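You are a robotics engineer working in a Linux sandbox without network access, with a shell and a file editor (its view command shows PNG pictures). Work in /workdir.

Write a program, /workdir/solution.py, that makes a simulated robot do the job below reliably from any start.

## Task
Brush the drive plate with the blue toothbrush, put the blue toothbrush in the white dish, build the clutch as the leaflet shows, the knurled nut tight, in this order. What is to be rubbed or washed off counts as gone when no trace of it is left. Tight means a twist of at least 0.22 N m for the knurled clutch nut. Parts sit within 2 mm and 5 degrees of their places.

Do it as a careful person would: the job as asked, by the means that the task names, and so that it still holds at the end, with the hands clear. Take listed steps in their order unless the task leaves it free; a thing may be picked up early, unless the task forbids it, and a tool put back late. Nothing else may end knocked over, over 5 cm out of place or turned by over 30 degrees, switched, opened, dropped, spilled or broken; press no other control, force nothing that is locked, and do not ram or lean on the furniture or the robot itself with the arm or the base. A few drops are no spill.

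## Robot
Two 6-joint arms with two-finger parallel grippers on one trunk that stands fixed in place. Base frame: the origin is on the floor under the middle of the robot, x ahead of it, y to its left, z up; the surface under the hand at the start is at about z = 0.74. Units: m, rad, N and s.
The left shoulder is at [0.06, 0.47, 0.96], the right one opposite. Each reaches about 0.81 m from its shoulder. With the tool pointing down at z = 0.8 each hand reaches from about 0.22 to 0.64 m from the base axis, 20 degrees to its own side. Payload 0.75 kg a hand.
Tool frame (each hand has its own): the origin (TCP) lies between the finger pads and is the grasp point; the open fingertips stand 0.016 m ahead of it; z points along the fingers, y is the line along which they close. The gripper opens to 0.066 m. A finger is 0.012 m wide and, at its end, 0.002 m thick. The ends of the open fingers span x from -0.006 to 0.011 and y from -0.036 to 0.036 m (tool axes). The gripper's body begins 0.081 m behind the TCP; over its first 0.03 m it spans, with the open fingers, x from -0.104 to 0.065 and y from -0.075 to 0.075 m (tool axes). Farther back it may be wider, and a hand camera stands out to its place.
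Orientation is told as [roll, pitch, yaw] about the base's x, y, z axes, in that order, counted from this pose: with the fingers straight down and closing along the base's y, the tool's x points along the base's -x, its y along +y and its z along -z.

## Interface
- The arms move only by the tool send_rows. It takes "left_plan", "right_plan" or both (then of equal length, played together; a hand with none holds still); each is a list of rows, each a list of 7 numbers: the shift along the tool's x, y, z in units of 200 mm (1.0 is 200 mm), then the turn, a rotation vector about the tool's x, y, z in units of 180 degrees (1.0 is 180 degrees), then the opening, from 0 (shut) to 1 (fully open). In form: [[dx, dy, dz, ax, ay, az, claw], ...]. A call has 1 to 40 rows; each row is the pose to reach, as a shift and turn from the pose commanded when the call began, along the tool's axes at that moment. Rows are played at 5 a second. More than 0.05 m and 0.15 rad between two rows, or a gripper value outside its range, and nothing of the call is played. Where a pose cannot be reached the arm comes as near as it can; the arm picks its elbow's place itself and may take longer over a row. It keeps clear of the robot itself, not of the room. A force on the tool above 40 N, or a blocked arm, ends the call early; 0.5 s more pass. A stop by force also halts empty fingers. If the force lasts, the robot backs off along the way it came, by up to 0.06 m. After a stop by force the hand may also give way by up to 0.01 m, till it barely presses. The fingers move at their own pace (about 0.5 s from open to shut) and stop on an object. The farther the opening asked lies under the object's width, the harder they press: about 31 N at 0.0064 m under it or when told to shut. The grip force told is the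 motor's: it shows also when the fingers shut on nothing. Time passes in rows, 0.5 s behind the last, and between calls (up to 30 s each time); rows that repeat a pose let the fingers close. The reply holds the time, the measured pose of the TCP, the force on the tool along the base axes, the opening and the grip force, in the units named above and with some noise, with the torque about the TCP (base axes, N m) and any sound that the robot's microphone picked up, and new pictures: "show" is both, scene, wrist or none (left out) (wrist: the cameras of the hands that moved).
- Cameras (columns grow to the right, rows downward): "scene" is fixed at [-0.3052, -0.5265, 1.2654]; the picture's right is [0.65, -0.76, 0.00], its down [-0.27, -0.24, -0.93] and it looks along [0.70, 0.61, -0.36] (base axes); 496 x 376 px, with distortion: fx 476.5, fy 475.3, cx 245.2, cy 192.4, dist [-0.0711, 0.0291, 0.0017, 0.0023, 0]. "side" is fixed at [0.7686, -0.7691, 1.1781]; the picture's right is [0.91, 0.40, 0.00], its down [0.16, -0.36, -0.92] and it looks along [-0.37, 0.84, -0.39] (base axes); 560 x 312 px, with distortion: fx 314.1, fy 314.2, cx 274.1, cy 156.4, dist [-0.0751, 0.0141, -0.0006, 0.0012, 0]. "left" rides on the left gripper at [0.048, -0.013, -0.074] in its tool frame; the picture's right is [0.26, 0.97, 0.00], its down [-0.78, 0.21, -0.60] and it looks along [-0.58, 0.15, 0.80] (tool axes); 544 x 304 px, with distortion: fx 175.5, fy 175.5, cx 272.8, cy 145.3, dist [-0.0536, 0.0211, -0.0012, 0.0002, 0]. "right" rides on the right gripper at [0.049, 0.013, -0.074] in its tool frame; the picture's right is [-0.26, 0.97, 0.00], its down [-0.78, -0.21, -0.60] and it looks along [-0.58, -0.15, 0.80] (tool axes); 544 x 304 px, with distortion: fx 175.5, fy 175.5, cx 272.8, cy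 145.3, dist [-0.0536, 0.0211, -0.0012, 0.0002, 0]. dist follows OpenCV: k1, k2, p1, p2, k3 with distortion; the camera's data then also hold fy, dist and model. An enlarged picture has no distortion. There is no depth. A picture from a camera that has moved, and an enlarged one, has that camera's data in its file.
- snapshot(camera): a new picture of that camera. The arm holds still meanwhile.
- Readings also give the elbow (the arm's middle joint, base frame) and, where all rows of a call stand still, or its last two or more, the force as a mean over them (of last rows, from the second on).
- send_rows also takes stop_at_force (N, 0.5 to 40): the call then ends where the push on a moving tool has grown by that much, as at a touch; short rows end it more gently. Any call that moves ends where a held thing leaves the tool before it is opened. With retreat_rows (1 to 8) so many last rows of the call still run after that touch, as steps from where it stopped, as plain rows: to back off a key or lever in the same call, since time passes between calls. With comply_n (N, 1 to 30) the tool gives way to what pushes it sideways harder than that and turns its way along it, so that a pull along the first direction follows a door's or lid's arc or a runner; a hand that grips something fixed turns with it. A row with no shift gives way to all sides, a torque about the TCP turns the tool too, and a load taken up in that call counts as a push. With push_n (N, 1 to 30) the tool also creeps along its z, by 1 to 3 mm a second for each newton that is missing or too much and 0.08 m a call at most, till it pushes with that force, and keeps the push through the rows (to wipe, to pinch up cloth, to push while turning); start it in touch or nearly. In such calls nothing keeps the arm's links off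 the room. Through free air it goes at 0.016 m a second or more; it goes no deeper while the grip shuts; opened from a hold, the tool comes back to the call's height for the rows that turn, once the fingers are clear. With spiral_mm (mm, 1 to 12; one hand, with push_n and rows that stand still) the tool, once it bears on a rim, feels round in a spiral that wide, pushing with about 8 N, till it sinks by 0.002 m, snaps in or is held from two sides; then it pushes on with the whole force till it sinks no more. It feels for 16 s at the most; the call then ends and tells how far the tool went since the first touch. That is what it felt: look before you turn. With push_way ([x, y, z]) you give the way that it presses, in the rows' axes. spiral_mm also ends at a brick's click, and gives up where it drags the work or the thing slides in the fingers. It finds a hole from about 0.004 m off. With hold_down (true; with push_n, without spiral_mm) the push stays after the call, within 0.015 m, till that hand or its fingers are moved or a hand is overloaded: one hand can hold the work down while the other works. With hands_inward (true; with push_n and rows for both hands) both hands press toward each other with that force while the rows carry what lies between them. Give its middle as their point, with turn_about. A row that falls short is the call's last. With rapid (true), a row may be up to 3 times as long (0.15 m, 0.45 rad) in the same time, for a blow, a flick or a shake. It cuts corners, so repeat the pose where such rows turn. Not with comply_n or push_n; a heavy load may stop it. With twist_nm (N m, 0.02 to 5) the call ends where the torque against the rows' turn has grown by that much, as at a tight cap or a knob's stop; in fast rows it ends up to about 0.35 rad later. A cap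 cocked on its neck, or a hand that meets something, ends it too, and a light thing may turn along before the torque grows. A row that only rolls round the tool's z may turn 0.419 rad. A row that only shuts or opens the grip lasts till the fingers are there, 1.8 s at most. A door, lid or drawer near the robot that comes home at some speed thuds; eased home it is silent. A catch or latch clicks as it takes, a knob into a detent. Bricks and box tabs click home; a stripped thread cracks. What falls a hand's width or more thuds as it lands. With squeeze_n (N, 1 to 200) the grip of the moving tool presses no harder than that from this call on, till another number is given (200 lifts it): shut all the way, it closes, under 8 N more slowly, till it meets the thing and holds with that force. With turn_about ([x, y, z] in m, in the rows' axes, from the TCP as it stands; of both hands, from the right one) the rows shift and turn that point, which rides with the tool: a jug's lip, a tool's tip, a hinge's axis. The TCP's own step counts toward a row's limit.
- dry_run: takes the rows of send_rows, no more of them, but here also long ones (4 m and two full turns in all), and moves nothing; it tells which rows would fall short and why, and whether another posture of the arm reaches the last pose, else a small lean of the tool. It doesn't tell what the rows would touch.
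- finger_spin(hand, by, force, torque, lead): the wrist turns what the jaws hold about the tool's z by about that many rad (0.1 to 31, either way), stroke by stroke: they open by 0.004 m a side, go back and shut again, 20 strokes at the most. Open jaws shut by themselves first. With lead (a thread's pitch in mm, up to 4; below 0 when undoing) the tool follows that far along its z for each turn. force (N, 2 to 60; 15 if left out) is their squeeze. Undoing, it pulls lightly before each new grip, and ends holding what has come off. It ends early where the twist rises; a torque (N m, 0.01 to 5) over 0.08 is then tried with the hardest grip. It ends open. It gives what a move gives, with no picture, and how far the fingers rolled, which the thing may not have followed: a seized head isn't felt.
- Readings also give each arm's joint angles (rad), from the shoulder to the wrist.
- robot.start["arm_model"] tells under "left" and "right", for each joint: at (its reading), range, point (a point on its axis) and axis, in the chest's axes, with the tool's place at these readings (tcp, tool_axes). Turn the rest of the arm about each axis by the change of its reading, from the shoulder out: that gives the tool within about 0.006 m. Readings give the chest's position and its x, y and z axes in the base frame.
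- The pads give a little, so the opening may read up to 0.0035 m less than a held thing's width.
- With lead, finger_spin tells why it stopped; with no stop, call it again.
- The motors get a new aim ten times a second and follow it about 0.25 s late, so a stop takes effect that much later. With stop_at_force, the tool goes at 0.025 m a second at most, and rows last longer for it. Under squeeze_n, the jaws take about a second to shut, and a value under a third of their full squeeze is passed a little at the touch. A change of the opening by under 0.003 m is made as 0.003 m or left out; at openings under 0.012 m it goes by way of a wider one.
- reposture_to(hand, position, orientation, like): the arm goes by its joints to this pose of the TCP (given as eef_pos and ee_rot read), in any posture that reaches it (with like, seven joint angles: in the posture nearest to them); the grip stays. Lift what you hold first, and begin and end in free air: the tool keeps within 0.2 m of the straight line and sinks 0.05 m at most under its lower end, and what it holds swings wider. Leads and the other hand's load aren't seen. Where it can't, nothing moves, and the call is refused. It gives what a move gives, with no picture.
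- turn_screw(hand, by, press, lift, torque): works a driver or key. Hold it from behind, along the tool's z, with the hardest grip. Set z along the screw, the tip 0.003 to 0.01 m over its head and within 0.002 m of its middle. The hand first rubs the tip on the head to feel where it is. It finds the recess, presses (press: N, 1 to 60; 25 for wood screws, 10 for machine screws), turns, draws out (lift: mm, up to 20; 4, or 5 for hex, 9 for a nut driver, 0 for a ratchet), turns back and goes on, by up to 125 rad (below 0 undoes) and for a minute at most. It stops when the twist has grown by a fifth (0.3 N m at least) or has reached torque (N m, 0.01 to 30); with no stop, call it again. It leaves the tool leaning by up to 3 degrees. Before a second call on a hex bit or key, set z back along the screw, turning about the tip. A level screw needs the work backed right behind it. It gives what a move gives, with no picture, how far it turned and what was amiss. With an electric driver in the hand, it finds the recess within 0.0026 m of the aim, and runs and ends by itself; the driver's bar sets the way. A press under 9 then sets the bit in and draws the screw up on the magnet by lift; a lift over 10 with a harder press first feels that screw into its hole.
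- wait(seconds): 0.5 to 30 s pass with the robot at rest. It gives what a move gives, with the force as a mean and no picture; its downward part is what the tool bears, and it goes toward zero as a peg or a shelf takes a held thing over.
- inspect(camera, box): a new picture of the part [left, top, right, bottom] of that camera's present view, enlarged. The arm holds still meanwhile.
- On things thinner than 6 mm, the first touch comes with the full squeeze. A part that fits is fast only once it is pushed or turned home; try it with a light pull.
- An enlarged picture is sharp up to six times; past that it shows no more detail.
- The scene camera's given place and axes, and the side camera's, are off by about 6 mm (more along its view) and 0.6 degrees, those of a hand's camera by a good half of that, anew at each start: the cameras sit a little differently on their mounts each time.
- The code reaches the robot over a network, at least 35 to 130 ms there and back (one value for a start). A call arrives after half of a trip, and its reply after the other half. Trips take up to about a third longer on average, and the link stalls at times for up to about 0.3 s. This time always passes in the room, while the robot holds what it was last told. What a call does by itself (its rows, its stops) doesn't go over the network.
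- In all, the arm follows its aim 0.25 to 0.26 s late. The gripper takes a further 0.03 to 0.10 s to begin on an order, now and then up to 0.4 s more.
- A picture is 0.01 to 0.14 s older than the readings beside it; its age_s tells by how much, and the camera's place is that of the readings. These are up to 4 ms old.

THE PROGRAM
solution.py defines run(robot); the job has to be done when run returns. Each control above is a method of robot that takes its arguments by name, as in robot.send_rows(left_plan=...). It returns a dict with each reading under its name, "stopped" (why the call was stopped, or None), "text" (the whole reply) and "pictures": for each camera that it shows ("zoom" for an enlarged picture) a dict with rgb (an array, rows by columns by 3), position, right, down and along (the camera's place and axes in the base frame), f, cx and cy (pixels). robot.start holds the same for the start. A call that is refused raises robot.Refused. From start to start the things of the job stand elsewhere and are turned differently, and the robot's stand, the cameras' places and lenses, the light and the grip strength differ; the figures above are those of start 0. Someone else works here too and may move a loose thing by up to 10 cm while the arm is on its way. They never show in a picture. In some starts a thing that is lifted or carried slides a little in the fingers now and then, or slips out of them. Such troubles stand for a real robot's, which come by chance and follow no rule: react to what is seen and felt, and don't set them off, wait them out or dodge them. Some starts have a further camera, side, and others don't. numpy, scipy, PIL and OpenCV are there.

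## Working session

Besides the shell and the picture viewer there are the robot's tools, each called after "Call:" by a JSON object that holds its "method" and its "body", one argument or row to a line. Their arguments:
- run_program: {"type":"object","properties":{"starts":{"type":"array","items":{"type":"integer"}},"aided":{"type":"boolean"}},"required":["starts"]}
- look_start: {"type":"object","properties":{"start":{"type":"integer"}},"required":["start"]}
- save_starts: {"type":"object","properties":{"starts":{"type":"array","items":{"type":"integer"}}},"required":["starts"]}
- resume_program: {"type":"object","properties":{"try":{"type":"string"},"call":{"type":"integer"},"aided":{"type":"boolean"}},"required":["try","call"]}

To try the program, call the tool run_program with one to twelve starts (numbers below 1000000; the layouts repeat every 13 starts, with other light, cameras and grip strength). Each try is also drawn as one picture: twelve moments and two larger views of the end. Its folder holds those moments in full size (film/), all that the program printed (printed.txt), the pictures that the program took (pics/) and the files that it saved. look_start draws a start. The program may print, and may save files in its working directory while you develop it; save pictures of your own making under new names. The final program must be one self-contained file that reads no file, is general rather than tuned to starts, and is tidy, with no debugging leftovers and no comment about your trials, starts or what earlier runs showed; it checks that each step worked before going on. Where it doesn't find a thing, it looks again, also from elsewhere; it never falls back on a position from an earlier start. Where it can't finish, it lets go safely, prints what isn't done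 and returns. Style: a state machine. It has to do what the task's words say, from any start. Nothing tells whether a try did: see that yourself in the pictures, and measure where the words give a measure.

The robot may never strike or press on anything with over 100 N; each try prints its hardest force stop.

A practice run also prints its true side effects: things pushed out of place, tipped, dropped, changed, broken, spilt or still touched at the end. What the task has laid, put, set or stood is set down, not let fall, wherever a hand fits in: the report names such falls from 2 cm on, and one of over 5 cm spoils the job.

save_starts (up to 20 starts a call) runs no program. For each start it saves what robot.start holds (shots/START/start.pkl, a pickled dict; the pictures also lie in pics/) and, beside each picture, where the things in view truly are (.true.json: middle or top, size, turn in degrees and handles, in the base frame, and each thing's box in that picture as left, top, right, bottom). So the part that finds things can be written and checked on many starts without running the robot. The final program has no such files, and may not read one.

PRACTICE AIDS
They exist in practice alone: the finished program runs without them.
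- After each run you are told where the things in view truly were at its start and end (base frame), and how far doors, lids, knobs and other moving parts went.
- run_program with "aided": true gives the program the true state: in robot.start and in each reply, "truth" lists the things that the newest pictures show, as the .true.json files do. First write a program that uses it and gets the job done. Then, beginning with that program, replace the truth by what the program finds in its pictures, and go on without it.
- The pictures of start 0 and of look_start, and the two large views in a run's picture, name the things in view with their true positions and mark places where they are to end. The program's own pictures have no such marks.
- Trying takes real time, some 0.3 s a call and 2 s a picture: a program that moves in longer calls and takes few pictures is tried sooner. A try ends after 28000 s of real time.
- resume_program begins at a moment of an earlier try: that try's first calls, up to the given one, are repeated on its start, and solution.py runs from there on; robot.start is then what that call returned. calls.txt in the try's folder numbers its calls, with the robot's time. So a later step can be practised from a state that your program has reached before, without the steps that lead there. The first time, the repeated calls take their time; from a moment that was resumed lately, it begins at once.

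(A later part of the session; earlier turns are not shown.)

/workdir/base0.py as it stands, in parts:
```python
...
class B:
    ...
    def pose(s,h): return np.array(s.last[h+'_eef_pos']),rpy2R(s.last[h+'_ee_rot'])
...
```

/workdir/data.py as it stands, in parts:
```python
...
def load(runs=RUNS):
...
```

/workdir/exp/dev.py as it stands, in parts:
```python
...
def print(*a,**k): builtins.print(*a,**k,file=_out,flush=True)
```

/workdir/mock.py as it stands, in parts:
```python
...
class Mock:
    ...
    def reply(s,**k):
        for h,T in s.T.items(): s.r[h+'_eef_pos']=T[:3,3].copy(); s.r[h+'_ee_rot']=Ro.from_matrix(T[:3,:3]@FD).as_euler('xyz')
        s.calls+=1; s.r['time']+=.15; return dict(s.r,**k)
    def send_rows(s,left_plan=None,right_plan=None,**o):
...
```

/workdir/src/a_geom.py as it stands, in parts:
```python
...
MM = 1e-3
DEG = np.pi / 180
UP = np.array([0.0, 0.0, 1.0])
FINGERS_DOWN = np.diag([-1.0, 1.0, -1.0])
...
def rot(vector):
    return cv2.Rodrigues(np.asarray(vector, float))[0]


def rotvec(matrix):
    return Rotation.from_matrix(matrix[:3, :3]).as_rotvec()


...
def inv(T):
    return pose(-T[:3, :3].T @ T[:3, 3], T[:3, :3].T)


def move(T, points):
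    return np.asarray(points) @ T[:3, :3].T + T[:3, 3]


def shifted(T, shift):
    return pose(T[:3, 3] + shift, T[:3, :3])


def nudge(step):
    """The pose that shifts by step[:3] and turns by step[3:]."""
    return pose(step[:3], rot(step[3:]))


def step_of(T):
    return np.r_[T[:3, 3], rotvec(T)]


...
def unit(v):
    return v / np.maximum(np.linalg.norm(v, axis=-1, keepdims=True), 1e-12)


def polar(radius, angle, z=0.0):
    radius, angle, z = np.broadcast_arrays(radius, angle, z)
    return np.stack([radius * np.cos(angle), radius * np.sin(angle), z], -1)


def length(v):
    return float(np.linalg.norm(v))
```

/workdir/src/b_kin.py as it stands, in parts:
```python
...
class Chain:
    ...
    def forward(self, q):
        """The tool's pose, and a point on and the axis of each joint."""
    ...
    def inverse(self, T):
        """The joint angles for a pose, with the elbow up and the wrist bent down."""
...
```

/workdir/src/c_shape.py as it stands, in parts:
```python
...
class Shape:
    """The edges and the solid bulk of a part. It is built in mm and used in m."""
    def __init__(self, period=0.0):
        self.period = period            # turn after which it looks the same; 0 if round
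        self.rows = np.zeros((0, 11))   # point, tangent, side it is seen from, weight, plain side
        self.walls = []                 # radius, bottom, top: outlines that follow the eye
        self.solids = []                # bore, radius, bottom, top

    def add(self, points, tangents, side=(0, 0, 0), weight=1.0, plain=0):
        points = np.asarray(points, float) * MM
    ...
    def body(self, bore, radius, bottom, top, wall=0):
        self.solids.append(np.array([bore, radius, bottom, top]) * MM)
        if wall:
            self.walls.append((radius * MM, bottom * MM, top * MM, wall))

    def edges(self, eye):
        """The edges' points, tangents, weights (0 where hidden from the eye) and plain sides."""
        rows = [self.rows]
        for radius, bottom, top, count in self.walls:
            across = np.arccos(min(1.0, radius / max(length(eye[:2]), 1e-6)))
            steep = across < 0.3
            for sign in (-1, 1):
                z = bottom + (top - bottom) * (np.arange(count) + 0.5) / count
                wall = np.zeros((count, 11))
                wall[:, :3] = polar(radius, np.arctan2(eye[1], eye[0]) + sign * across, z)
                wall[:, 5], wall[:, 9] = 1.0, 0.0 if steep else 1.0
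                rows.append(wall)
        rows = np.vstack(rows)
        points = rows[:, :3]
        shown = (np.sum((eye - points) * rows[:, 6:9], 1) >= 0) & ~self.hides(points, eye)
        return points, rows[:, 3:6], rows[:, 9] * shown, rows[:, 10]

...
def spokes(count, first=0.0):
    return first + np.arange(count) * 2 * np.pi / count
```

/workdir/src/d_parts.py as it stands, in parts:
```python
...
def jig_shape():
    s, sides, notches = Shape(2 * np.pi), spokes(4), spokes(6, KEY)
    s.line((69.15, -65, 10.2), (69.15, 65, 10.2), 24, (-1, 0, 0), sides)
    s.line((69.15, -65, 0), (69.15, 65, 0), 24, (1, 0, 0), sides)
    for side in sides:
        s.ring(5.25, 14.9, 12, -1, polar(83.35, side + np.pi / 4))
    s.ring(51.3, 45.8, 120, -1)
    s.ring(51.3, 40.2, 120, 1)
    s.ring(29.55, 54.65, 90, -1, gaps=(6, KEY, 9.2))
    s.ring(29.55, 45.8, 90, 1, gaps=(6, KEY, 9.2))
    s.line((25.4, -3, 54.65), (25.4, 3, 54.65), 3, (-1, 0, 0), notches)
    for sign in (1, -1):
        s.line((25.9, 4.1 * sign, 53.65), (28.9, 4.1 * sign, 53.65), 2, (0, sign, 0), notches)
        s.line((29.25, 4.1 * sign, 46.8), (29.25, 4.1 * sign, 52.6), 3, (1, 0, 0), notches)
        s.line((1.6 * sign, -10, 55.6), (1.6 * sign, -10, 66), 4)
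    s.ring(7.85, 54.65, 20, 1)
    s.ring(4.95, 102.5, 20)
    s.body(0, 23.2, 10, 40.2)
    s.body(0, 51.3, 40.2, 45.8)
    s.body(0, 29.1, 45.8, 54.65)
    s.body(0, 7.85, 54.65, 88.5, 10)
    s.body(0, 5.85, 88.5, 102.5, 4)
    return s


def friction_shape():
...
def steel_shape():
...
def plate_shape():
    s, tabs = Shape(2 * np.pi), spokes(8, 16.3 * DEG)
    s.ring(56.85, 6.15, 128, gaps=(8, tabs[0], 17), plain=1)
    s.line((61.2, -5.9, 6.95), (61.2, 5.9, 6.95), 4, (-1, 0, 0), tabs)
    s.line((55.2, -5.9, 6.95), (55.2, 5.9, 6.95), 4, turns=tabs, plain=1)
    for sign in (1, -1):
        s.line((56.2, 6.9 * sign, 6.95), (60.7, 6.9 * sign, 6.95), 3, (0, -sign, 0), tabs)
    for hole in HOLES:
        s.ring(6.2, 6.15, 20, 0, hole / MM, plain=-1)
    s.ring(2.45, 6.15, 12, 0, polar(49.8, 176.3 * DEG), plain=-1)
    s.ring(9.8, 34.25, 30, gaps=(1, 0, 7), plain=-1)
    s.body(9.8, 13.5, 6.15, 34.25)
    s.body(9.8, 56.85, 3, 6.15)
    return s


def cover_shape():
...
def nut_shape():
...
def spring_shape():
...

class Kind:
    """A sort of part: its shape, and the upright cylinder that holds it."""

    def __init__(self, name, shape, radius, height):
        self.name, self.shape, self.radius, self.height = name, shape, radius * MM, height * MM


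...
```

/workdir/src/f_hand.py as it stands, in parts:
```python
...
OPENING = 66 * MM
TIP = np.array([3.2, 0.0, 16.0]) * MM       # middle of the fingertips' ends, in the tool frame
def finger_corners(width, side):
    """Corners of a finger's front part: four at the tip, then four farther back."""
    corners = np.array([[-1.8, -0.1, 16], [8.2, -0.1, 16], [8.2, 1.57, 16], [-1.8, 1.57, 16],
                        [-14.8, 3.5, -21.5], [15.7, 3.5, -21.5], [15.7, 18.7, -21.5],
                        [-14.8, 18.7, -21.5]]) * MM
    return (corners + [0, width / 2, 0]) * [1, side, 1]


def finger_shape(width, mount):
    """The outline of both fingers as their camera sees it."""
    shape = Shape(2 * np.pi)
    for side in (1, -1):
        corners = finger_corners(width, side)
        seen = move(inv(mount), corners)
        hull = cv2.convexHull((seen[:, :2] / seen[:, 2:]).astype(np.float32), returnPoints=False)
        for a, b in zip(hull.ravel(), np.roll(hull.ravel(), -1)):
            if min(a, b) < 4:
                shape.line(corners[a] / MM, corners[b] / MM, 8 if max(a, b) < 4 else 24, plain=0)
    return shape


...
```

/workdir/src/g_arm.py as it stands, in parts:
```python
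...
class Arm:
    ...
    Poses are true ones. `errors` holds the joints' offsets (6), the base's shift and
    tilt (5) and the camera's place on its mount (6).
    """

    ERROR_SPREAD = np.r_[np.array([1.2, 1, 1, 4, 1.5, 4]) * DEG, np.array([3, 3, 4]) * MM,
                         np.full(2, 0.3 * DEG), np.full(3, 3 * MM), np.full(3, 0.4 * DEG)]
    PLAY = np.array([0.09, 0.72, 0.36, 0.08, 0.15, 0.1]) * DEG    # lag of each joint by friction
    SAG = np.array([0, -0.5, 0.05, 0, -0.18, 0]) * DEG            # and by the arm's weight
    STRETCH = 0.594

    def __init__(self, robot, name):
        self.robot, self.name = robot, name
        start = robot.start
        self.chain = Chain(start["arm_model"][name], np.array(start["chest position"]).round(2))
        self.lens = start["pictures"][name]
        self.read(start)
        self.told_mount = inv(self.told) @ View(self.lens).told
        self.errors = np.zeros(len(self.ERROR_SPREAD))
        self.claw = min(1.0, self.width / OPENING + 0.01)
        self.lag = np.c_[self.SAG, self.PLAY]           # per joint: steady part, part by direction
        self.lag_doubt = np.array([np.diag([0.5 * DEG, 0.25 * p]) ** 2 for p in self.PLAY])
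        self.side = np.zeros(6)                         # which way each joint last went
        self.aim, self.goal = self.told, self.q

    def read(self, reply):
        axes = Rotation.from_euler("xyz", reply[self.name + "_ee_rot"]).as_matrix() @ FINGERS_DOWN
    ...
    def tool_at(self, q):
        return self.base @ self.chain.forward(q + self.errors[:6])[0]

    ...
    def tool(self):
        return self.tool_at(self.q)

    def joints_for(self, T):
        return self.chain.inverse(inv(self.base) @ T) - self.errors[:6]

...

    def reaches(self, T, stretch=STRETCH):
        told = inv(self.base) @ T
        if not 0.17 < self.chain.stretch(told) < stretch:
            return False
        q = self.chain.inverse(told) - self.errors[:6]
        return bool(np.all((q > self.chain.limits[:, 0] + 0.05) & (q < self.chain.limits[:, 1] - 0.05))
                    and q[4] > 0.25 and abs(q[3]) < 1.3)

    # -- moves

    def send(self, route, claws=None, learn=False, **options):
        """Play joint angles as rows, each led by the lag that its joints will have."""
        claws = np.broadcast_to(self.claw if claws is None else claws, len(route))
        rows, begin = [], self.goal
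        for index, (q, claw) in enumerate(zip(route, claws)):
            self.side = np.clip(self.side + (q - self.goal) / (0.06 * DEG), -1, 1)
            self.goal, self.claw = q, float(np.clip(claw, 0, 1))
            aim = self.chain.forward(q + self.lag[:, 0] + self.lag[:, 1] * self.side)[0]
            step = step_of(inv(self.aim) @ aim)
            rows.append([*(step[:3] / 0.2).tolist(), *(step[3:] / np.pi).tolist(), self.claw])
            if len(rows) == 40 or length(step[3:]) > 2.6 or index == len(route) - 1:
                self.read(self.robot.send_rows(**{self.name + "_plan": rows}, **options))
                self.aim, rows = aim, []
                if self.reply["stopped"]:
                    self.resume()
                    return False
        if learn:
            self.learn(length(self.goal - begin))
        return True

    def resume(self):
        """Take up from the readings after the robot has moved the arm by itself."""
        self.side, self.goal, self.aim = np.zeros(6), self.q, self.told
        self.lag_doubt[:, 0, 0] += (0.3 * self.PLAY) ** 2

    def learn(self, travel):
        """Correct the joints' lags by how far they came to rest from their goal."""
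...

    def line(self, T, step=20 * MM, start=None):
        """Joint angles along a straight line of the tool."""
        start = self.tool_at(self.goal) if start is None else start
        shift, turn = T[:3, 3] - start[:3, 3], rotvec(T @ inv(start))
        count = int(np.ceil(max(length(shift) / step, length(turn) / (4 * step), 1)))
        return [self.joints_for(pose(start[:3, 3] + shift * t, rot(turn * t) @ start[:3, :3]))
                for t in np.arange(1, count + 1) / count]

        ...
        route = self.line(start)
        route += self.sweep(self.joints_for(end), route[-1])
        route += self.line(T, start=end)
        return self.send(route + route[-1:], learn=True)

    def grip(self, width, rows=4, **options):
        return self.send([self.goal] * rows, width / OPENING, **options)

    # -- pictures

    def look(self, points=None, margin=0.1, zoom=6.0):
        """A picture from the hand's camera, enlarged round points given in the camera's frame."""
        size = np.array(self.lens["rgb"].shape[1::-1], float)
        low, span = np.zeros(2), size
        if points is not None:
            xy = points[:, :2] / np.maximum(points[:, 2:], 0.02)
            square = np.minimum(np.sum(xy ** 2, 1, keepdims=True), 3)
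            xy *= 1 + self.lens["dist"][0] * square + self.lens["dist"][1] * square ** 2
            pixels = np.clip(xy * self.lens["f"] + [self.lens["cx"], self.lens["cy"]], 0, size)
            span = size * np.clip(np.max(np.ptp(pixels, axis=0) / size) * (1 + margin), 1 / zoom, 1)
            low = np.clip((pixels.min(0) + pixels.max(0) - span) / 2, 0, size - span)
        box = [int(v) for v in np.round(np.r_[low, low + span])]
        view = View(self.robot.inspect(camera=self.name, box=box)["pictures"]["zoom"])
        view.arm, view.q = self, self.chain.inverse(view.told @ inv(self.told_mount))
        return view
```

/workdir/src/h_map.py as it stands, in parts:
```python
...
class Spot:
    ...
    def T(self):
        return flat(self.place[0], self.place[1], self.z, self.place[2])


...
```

View /workdir/v/a.png

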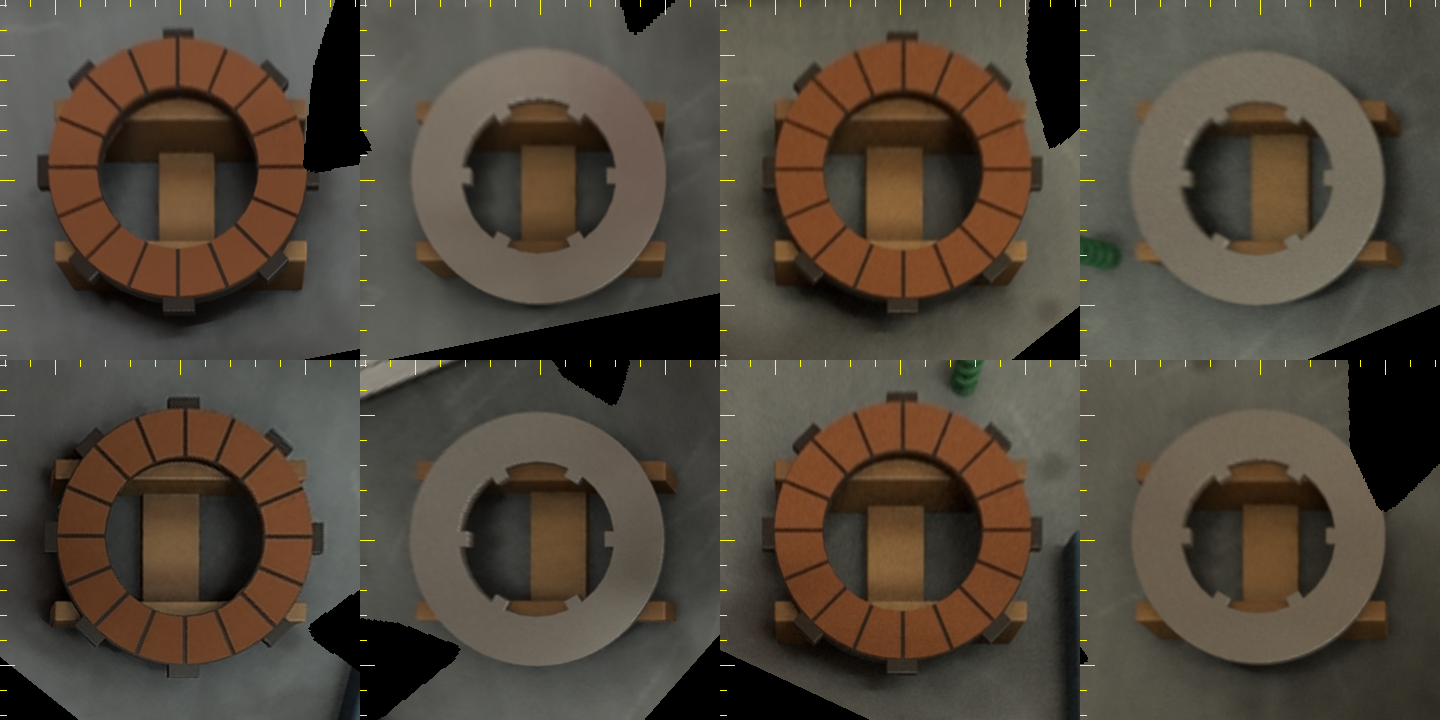

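```bash
cd /workdir; grep -rhoE "stopped in row[^\"]{0,200}" runs/*/out.txt runs/*/printed.txt runs/*/calls.txt 2>/dev/null | sed 's/[0-9]\+/N/g' | sort | uniq -c | sort -rn | head -20; grep -rhiE "short|reach" runs/*/out.txt runs/*/printed.txt runs/*/calls.txt 2>/dev/null | sed 's/[0-9.]\+/N/g' | cut -c1-260 | sort | uniq -c | sort -rn | head; head -5 runs/020_start0/calls.txt | cut -c1-200; cat runs/020_start0/printed.txt | tail -20 | cut -c1-250
```

```text
      1 stopped in row N (left hand): the held thing left the tool; the commanded pose is now the measured one
      1 stopped in row N (left hand): it sank and bears again, or is held from two sides; the commanded pose is now the measured one
      1 short cmd [-N -N  N  N -N  -N ] q [-N  N  N  N -N -N] err [-N    N -N  N  N -N]  N
      1 short cmd [-N -N  N  N -N  -N ] q [ N  N -N  N  N -N] err [ N  N  -N  N  N -N]  N
      1 short cmd [-N  N  N -N  N -N] q [-N  N -N  N  N -N] err [ N  N -N  N  N  N]  N
      1 short cmd [-N  N  N -N  N -N] q [-N   N -N  N  N -N] err [-N  N  -N  N   N -N]  N
      1 short cmd [ N -N -N -N  N  N] q [ N  N -N   N  -N  N] err [-N  N  N  N -N  N]  N
      1 short cmd [ N -N -N -N  N  N] q [ N  N  -N -N  N  N] err [ N  N -N  N  N  N]  N
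      1 short cmd [ N -N  N  N  N -N] q [-N  N -N  N  N -N] err [-N  N -N  N  N -N]  N
      1 short cmd [ N -N  N  N  N -N] q [ N  N -N  N  N -N] err [-N  N -N   N -N -N]  N
      1 short cmd [ N  N -N -N  N  N] q [-N  N -N  N  N -N] err [-N  N -N  N  N -N]  N
      1 short cmd [ N  N -N -N  N  N] q [ N  N -N   N  N -N] err [ N   N -N  N   N -N]  N
1 6.8 s send_rows
2 6.9 s inspect
3 7.0 s inspect
4 7.1 s inspect
5 7.2 s inspect
  File "solution.py", line 1073, in body
    spring(g,L,p,P,i,T[i] if i<len(T) else ())
    ~~~~~~^^^^^^^^^^^^^^^^^^^^^^^^^^^^^^^^^^^^
  File "solution.py", line 1008, in spring
    G=g.pick(arm,part,lambda:flat(0,0,0,g.home_yaw(arm,part.T)-yaw_of(part.T))@grasp(0,.011,.017),.028); yaw=np.arctan2(-G[0,1],G[1,1])
  File "solution.py", line 949, in pick
    arm.ease(); arm.grip(0,6,squeeze_n=squeeze); G=inv(part.T)@arm.tool; print('  closed',(move(arm.tool,TIP)-move(T,TIP))*1e3,arm.width,arm.reply[arm.name+'_gripper_force'])
                ~~~~~~~~^^^^^^^^^^^^^^^^^^^^^^^
  File "solution.py", line 718, in grip
    return self.send([self.goal] * rows, width / OPENING, **options)
           ~~~~~~~~~^^^^^^^^^^^^^^^^^^^^^^^^^^^^^^^^^^^^^^^^^^^^^^^^
  File "solution.py", line 611, in send
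    self.read(self.robot.send_rows(**{self.name + "_plan": rows}, **options))
              ~~~~~~~~~~~~~~~~~~~~^^^^^^^^^^^^^^^^^^^^^^^^^^^^^^^^^^^^^^^^^^
           ~~~~~~~~~~~~^^
Refused: row 1 steps farther than a row can; nothing moved
```

```bash
cd /workdir; cut -c1-150 runs/020_start2/out.txt | sed -n 7,75p; python3 - <<'E'
import pickle,numpy as np
np.set_printoptions(precision=3,suppress=True,linewidth=170)
for s in range(13):
    d=pickle.load(open(f'/workdir/shots/{s}/start.pkl','rb')); print(s,d['left_eef_pos'],d['right_eef_pos'],d['chest position'],list(d['pictures']))
print(d['arm_model']['left']['range'])
E
```

```text
== friction disc tilt 0 66.2
 sight friction disc 0.37 0.94 218 innov [ 0.92  3.56  1.27 -0.06 -0.51 -0.4 ]
 sight friction disc 0.48 0.91 162 innov [0.35 0.19 1.09 0.74 0.13 0.3 ]
  pre [ 1.2  -0.14 -1.06]
  at grasp [ 2.21 -0.68  2.44] [-6.4  1.5  1.1]
  closed [ 3.06 -1.3   3.26] 0.0 25.6
  lifted 0.0 None
 in hand friction disc 0.12 0.14 19 innov [-1.49 -2.39  0.52  0.05 -0.27  1.07] width 0.0
 in hand friction disc 0.11 0.28 37 innov [ 2.83 -0.76  0.19  0.22 -0.51 -5.5 ] width 0.0
 in hand friction disc 0.11 0.15 19 innov [-0.2   0.1  -0.   -0.04 -0.01  0.03] width 0.0
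  target 0.80 93 [ 1.42 -1.16  0.05 -0.02 -0.16  0.07]
  side [-0.9   0.43  0.  ]
  hover [ 2.1   0.38 58.19  1.5   2.69 -0.43] [ 1.6 -2.4  1.1]
  dipped [ 0.02 -2.56 53.52  1.18  2.87 -0.18] [ 6.  -3.3 -1.8]
  pulled [-0.49 -2.14 53.38  1.3   2.83 -0.23] [ 4.9 -4.4 -2.6]
  TRUTH friction disc []
  down [-0.13 -1.62 53.18  1.4   2.63  0.02] [-0.7  0.   1.2]
  TRUTH friction disc []
  open [-0.58 -1.84 53.1   1.38  2.76  0.01] [ 1.9 -1.3 -1.4]
  TRUTH friction disc []
  TRUTH friction disc []
 sight friction disc 0.32 0.52 80 innov [-0.25  0.7   0.84 -0.13 -0.    0.12]
== steel disc tilt 0.45 105.3
 sight steel disc 0.60 0.94 264 innov [ 1.92 -1.73 -0.46 -0.38 -0.12 -0.92]
 sight steel disc 0.59 0.95 216 innov [-0.22 -0.15 -0.3   0.02  0.07  0.  ]
  pre [-1.5   0.96 -4.77]
  at grasp [ 0.88 -0.11  2.78] [ 9.1 -8.7  0.4]
  closed [1.77 0.73 3.56] 0.0166 33.5
  lifted 0.0 stopped in row 4 (left hand): the held thing left the tool; the commanded pose is now the measured one
 in hand steel disc 0.10 0.14 24 innov [-2.34  1.96  0.17 -0.15 -0.09  7.51] width 0.0
 in hand steel disc 0.11 0.21 37 innov [-5.2  -1.04 -0.94  1.41  1.91  6.76] width 0.0
 in hand steel disc 0.04 0.06 10 innov [ 0.59 -0.21  0.21  0.13 -0.11  0.06] width 0.0
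  target 0.55 46 [ 0.33 -0.74  0.2  -0.06  0.02  0.01]
  side [-0.56  0.83  0.  ]
  hover [ 0.93 -0.95 57.43  2.29  1.44 -0.08] [-3.2  1.7  1.9]
  dipped [-0.39 -1.61 52.84  2.44  1.62  0.  ] [ 1.8 -0.7  2.3]
  pulled [-0.12 -0.54 53.04  2.3   1.44 -0.18] [-2.6  1.4  1.7]
  TRUTH steel disc []
  down [-1.31 -1.63 48.9   2.26  1.5   0.02] [-1.5  2.1  0.9]
  TRUTH steel disc []
  open [-1.64 -1.34 48.65  2.34  1.88  0.23] [-1.4  0.4  0.6]
  TRUTH steel disc []
  TRUTH steel disc []
 sight steel disc 0.32 0.54 48 innov [-3.27 -3.34 -0.46 -0.07  0.09 -0.2 ]
== friction disc tilt 0 149.3
 sight friction disc 0.28 0.96 207 innov [ 2.63  6.6   0.25  0.01 -0.63 -0.83]
 sight friction disc 0.49 0.92 165 innov [ 0.36  0.14  0.22 -0.41  0.3   0.24]
  pre [ 0.4   1.05 -2.96]
  at grasp [ 1.94  0.77 -0.12] [-4.4 -0.2  2.2]
  closed [3.32 1.13 0.54] 0.0165 32.5
  lifted 0.0165 None
 in hand friction disc 0.13 0.98 125 innov [-2.93  4.7   0.34  0.12  0.48  8.17] width 0.0165
 in hand friction disc 0.52 0.91 117 innov [ 0.05 -0.07  0.13  0.04  0.09  0.  ] width 0.0165
 in hand friction disc 0.48 0.95 121 innov [-0.04  0.04 -0.12  0.19  0.01  0.08] width 0.0165
  target 0.76 50 [ 1.19 -1.19  0.19 -0.07 -0.14 -0.05]
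  side [-0.96 -0.3   0.  ]
  hover [ 1.46  1.08 59.36 -0.79  3.01 -0.04] [-6.   3.9  0.2]
  dipped [ 1.89  0.08 54.5  -0.81  3.08 -0.12] [ 1.9 -0.8  3.4]
  pulled [ 1.72 -0.05 53.78 -0.69  3.11 -0.16] [ 2.  -1.9  3.9]
  TRUTH friction disc [([-2.0, -1.0, 56.0], -136.0, 2)]
  down [ 1.65  0.02 53.68 -0.69  3.11 -0.16] [1.2 0.3 8.6]
  TRUTH friction disc [([-2.0, -1.0, 56.0], -136.0, 2)]
  open [ 1.85 -1.02 53.99 -0.85  2.83 -0.12] [ 2.1 -1.6  0.3]
  TRUTH friction disc [([0.0, 1.0, 48.0], -136.0, 0)]
  TRUTH friction disc [([0.0, 1.0, 48.0], -136.0, 0)]
 sight friction disc 0.26 0.43 75 innov [ 0.84  0.55 -0.47 -0.07 -0.02 -0.16]
== plate 189.4
 sight drive plate 0.37 0.88 267 innov [-0.88 -1.05  0.45 -0.62  0.08 -0.99]
 sight drive plate 0.43 0.84 237 innov [ 0.   -0.05 -0.02 -0.52  0.08  0.02]
0 [0.3543, 0.3154, 1.1198] [0.3485, -0.053, 1.031] [0.0002, 0.0001, 0.9599] ['scene', 'right', 'left', 'side']
1 [0.3712, 0.1913, 0.9947] [0.308, -0.1718, 1.0652] [0.0001, -0.0001, 0.9598] ['scene', 'right', 'left', 'side']
2 [0.3176, 0.1543, 1.0567] [0.3327, -0.116, 0.9949] [0.0001, 0.0, 0.96] ['scene', 'right', 'left', 'side']
3 [0.2971, 0.7453, 1.0645] [0.3402, -0.0922, 1.032] [-0.0001, 0.0, 0.9601] ['scene', 'right', 'left', 'side']
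4 [0.309, 0.1716, 1.1008] [0.3401, -0.0917, 0.9945] [-0.0002, -0.0, 0.96] ['scene', 'right', 'left', 'side']
5 [0.4584, 0.3577, 1.0353] [0.3455, -0.0685, 0.9941] [-0.0, 0.0, 0.9599] ['scene', 'right', 'left', 'side']
6 [0.3471, 0.232, 1.0224] [0.3437, -0.0779, 0.9941] [-0.0002, 0.0001, 0.9602] ['scene', 'right', 'left', 'side']
7 [0.3567, 0.2175, 1.0717] [0.2817, -0.0595, 1.0447] [0.0, 0.0001, 0.96] ['scene', 'right', 'left', 'side']
8 [0.3581, 0.2144, 1.0394] [0.3265, -0.1332, 1.0322] [0.0001, 0.0, 0.96] ['scene', 'right', 'left', 'side']
9 [0.2967, 0.1923, 1.0948] [0.3401, -0.0906, 1.0265] [0.0, -0.0001, 0.9601] ['scene', 'right', 'left', 'side']
10 [0.3824, 0.3089, 1.0845] [0.277, -0.0794, 1.0602] [0.0002, -0.0, 0.9599] ['scene', 'right', 'left', 'side']
11 [0.3332, 0.2523, 1.0325] [0.349, -0.0485, 0.9937] [0.0, 0.0003, 0.9601] ['scene', 'right', 'left', 'side']
12 [0.3616, 0.3271, 1.028] [0.352, -0.0209, 0.9931] [0.0, 0.0001, 0.9601] ['scene', 'right', 'left', 'side']
[[-3.05433, 3.05433], [-1.81514, 1.22173], [0.0, 0.0], [0.03491, 3.10669], [-3.05433, 3.05433], [-1.8326, 2.19911], [-3.05433, 3.05433]]
```

```bash
cd /workdir; mkdir -p old && cp -r src old/src4 && python3 - <<'E'
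import re
# ---- shapes: blocks and distances
s=open('src/c_shape.py').read()
s=s.replace("""        self.solids = []                # bore, radius, bottom, top
""","""        self.solids = []                # bore, radius, bottom, top
        self.blocks = []                # lowest and highest corner
""")
s=s.replace("""    def edges(self, eye):""","""    def block(self, low, high):
        self.blocks.append(np.array([low, high]) * MM)

    def distance(self, points):
        \"\"\"How far each point is from the bulk; below 0 inside.\"\"\"
        radius, z = np.hypot(points[:, 0], points[:, 1]), points[:, 2]
        beyond = [np.c_[radius - outer, bore - radius if bore else -z, np.maximum(z - top, bottom - z)]
                  for bore, outer, bottom, top in self.solids]
        beyond = np.array(beyond + [np.maximum(low - points, points - high) for low, high in self.blocks])
        return np.min(np.linalg.norm(beyond.clip(0), axis=2) + beyond.max(2).clip(None, 0), 0)

    def hull(self):
        \"\"\"Points on the rims and edges of the bulk.\"\"\"
        rims = [polar(radius, spokes(16), z) for _, radius, *levels in self.solids for z in levels]
        for low, high in self.blocks:
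            ticks = [np.linspace(a, b, 2 + int((b - a) / 0.015)) for a, b in zip(low, high)]
            rims.append(np.stack(np.meshgrid(*ticks), -1).reshape(-1, 3))
        return np.vstack(rims)

    def edges(self, eye):""")
open('src/c_shape.py','w').write(s)

s=open('src/d_parts.py').read()
s=s.replace("""    s.body(0, 23.2, 10, 40.2)""","""    s.block((-70, -70, 0), (70, 70, 15))
    s.body(0, 23.2, 10, 40.2)""")
s=s[:s.index('class Kind:')]+'''def brush_shape():
    """The brush as it lies on its rest: the head toward +x, the bristles down."""
    s = Shape(2 * np.pi)
    side = [(-95, 0), (-93.5, 4), (-88, 6.8), (-60, 6.7), (-20, 5.7), (-3, 5.8), (28, 3.1), (39, 3.1),
            (51, 6.2), (84, 5.9), (92.5, 3.6), (95, 0)]
    for (a, u), (b, v) in zip(side, side[1:]):
        for sign in (1, -1):
            s.line((a, u * sign, 20 - 0.022 * a), (b, v * sign, 20 - 0.022 * b), 2 + int((b - a) / 3))
    s.block((-95, -7, 16), (45, 7, 26))
    s.block((45, -6, 4.5), (89, 6, 20))
    s.block((89, -4, 14), (95, 4, 19))
    return s


def brush_rest_shape():
    s = Shape(np.pi)
    for x in (-42.5, 42.5):
        for sign in (1, -1):
            s.line((x + 4.8 * sign, -20, 16), (x + 4.8 * sign, 20, 16), 10)
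            s.line((x - 4, 20 * sign, 16), (x + 4, 20 * sign, 16), 3)
    s.block((-48, -20, 0), (48, 20, 16))
    return s


def disc_rest_shape():
    s, both = Shape(np.pi), spokes(2)
    for y in (24, 32):
        s.line((-50, y, 14), (50, y, 14), 40, turns=both)
    s.line((50, 24, 14), (50, 32, 14), 4, turns=both)
    s.line((10, -22, 4), (10, 22, 4), 18, turns=both)
    s.block((-50, 24, 0), (50, 32, 14))
    s.block((-50, -32, 0), (50, -24, 14))
    s.block((-10, -24, 0), (10, 24, 4))
    return s


def dish_shape():
    s, both = Shape(np.pi), spokes(2)
    s.line((-108, 50, 19), (108, 50, 19), 60, turns=both)
    s.line((120, -38, 19), (120, 38, 19), 24, turns=both)
    s.block((-120, -50, 0), (120, 50, 4))
    for sign in (1, -1):
        s.block((-120, 47.5 * sign - 2.5, 0), (120, 47.5 * sign + 2.5, 20))
        s.block((117.5 * sign - 2.5, -50, 0), (117.5 * sign + 2.5, 50, 20))
    return s


class Kind:
    """A sort of thing: its shape, and the upright cylinder that holds it."""

    def __init__(self, name, shape):
        self.name, self.shape, self.points = name, shape, shape.hull()
        self.radius = np.linalg.norm(self.points[:, :2], axis=1).max()
        self.height = self.points[:, 2].max()


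JIG = Kind("jig", jig_shape())
FRICTION = Kind("friction disc", friction_shape())
STEEL = Kind("steel disc", steel_shape())
PLATE = Kind("drive plate", plate_shape())
COVER = Kind("spring cover", cover_shape())
NUT = Kind("knurled nut", nut_shape())
SPRING = Kind("spring", spring_shape())
BRUSH = Kind("toothbrush", brush_shape())
BRUSH_REST = Kind("brush rest", brush_rest_shape())
DISC_REST = Kind("disc rest", disc_rest_shape())
DISH = Kind("dish", dish_shape())
'''
s=s.replace("""    s.body(9.8, 56.85, 3, 6.15)
""","""    s.body(9.8, 56.85, 3, 6.15)
    s.body(9.8, 19, 6.15, 8)
""")
open('src/d_parts.py','w').write(s)

s=open('src/f_hand.py').read()
s=s.replace('''def finger_shape(''','''def finger_points(width):
    """Points all over both fingers, those of the tips first."""
    corners = np.array([finger_corners(width, side) for side in (1, -1)]).reshape(2, 2, 4, 3)
    corners = np.concatenate([corners, (corners + np.roll(corners, 1, 2)) / 2], 2)
    tip, back = corners[:, 0].reshape(-1, 3), corners[:, 1].reshape(-1, 3)
    return np.vstack([tip + t * (back - tip) for t in (0, 0.15, 0.3, 0.45, 0.6, 0.75, 0.9, 1.05, 1.2, 1.4, 1.7)])


def body_points():
    """Points on the front of the gripper's body and of its camera."""
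    front = [(x, y, -81) for x in np.linspace(-104, 65, 10) for y in np.linspace(-75, 75, 9)]
    back = [(x, y, -111) for x in (-104, 65) for y in np.linspace(-75, 75, 9)]
    camera = [(x, y, z) for x, z in ((35, -78), (62, -60)) for y in np.linspace(-35, 35, 5)]
    return np.array(front + back + camera) * MM


BODY = body_points()


def leaning(heading, tilt):
    """The tool's axes when the fingers point down and, by the tilt, toward the heading."""
    return rot(UP * heading) @ rot([0, -tilt, 0]) @ FINGERS_DOWN


def finger_shape(''')
open('src/f_hand.py','w').write(s)

s=open('src/g_arm.py').read()
a,b=s.index('    def send('),s.index('    def resume(')
s=s[:a]+'''    def send(self, route, learn=None, **options):
        """Play joint angles as rows, each led by the lag that its joints will have."""
        aims, last, pace = [], self.aim, 3 if options.get("rapid") else 1
        for q in route:
            self.side = np.clip(self.side + (q - self.goal) / (0.06 * DEG), -1, 1)
            self.goal = q
            aim = self.chain.forward(q + self.lag[:, 0] + self.lag[:, 1] * self.side)[0]
            step = step_of(inv(last) @ aim)
            count = 1 + int(max(length(step[:3]) / 0.048, length(step[3:]) / 0.145) / pace)
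            aims += [last @ nudge(step * (k + 1) / count) for k in range(count)]
            last = aim
        rows = []
        for aim in aims:
            step = step_of(inv(self.aim) @ aim)
            rows.append([*(step[:3] / 0.2).tolist(), *(step[3:] / np.pi).tolist(), self.claw])
            if len(rows) == 40 or length(step[3:]) > 2.5 or aim is aims[-1]:
                self.read(self.robot.send_rows(**{self.name + "_plan": rows}, **options))
                self.aim, rows = aim, []
                if self.reply["stopped"] or "commanded pose is now" in self.reply["text"]:
                    self.resume()
                    return False
        if learn is not None:
            self.learn(learn)
        return True

'''+s[b:]
a,b=s.index('    def line('),s.index('    # -- pictures')
s=s[:a]+'''    def line(self, T, step, start=None):
        """Joint angles along a straight line of the tool."""
        start = self.tool_at(self.goal) if start is None else start
        shift, turn = T[:3, 3] - start[:3, 3], rotvec(T @ inv(start))
        count = int(np.ceil(max(length(shift) / step, length(turn) / 0.13, 1)))
        return [self.joints_for(pose(start[:3, 3] + shift * t, rot(turn * t) @ start[:3, :3]))
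                for t in np.arange(1, count + 1) / count]

    def sweep(self, q):
        """Joint angles along a straight line of the joints."""
        change = q - self.goal
        count = int(np.ceil(max(np.abs(change) @ [0.65, 0.65, 0.4, 0.2, 0.2, 0] / 0.035,
                                length(change) / 0.12, 1)))
        return list(self.goal + np.outer(np.arange(1, count + 1) / count, change))

    def slide(self, T, step, **options):
        route = self.line(T, step)
        return self.send(route + route[-1:], **options)

    def stroke(self, T, height, free=False):
        """Come down on a pose from above. The joints stick, so each takes a run-up and arrives
        from a known side. A stroke that touches nothing teaches how far they lag."""
        top = shifted(T, UP * height)
        down, first = self.line(T, 4 * MM, top), self.joints_for(top)
        start = first - np.where(down[-1] >= first, 1, -1) * self.RUN_UP
        route = self.line(top, 8 * MM)[:-1] + [start, start, first] + down + down[-1:]
        return self.send(route, learn=0.1 if free else None)

    def miss(self, T, point=TIP):
        """By what a point of the hand is off from where it would be at this pose."""
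        return move(self.tool, point) - move(T, point)

    def poise(self, T, point=TIP, within=0.7 * MM):
        """Repeat strokes in free air until they end close to the pose."""
        for _ in range(4):
            if not self.stroke(T, 9 * MM, free=True):
                return False
            if length(self.miss(T, point)) < within:
                break
        return True

    def ease(self):
        """Take the strain off the joints, which would else creep on or keep pressing."""
        self.side, self.goal = np.zeros(6), self.q

    def raised(self, T, lift):
        """The pose that much higher, drawn in as far as the arm's reach demands."""
        inward = unit(np.r_[(self.chain.shoulder - T[:3, 3])[:2], 0])
        for pull in np.arange(0, 0.2, 0.003):
            high = shifted(T, UP * lift + inward * pull)
            if self.chain.stretch(inv(self.base) @ high) < self.STRETCH + 3 * MM:
                break
        return high

    def grip(self, width, rows=4, **options):
        self.claw = float(np.clip(width / OPENING, 0, 1))
        return self.send([self.goal] * rows, **options)

    def bearing(self, point):
        """The direction from the shoulder to a point."""
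        return np.arctan2(*(point - self.chain.shoulder)[1::-1])

'''+s[b:]
s=s.replace("    STRETCH = 0.594\n","    RUN_UP = np.array([0.2, 0.3, 0.4, 0.5, 0.5, 0.5]) * DEG\n    STRETCH = 0.594\n")
a,b=s.index('    def reaches('),s.index('    # -- moves')
s=s[:a]+'''    def strain(self, T):
        """How awkward a pose is for the arm; infinite if it is out of reach."""
        told = inv(self.base) @ T
        stretch = self.chain.stretch(told)
        if not 0.17 < stretch < self.STRETCH:
            return np.inf
        q = self.chain.inverse(told) - self.errors[:6]
        low, high = self.chain.limits.T
        if np.any((q < low + 0.1) | (q > high - 0.1)) or q[4] < 0.3 or abs(q[3]) > 1.7:
            return np.inf
        return (max(0, (stretch - 0.56) / 0.034) ** 2 + max(0, (0.8 - q[4]) / 0.4) ** 2
                + 0.5 * q[3] ** 2 + 0.1 * q[5] ** 2)

'''+s[b:]
s=s.replace("        self.aim, self.goal = self.told, self.q\n","        self.aim, self.goal = self.told, self.q\n        self.held = self.grasp = None                   # the thing in the hand, and how it is held\n")
s=s.replace("""        view.arm, view.q = self, self.chain.inverse(view.told @ inv(self.told_mount))
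""","""        view.arm, view.q = self, self.chain.inverse(view.told @ inv(self.told_mount))
""")
open('src/g_arm.py','w').write(s)
E
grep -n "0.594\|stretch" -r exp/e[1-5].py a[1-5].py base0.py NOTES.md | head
```

```text
(no output)
```

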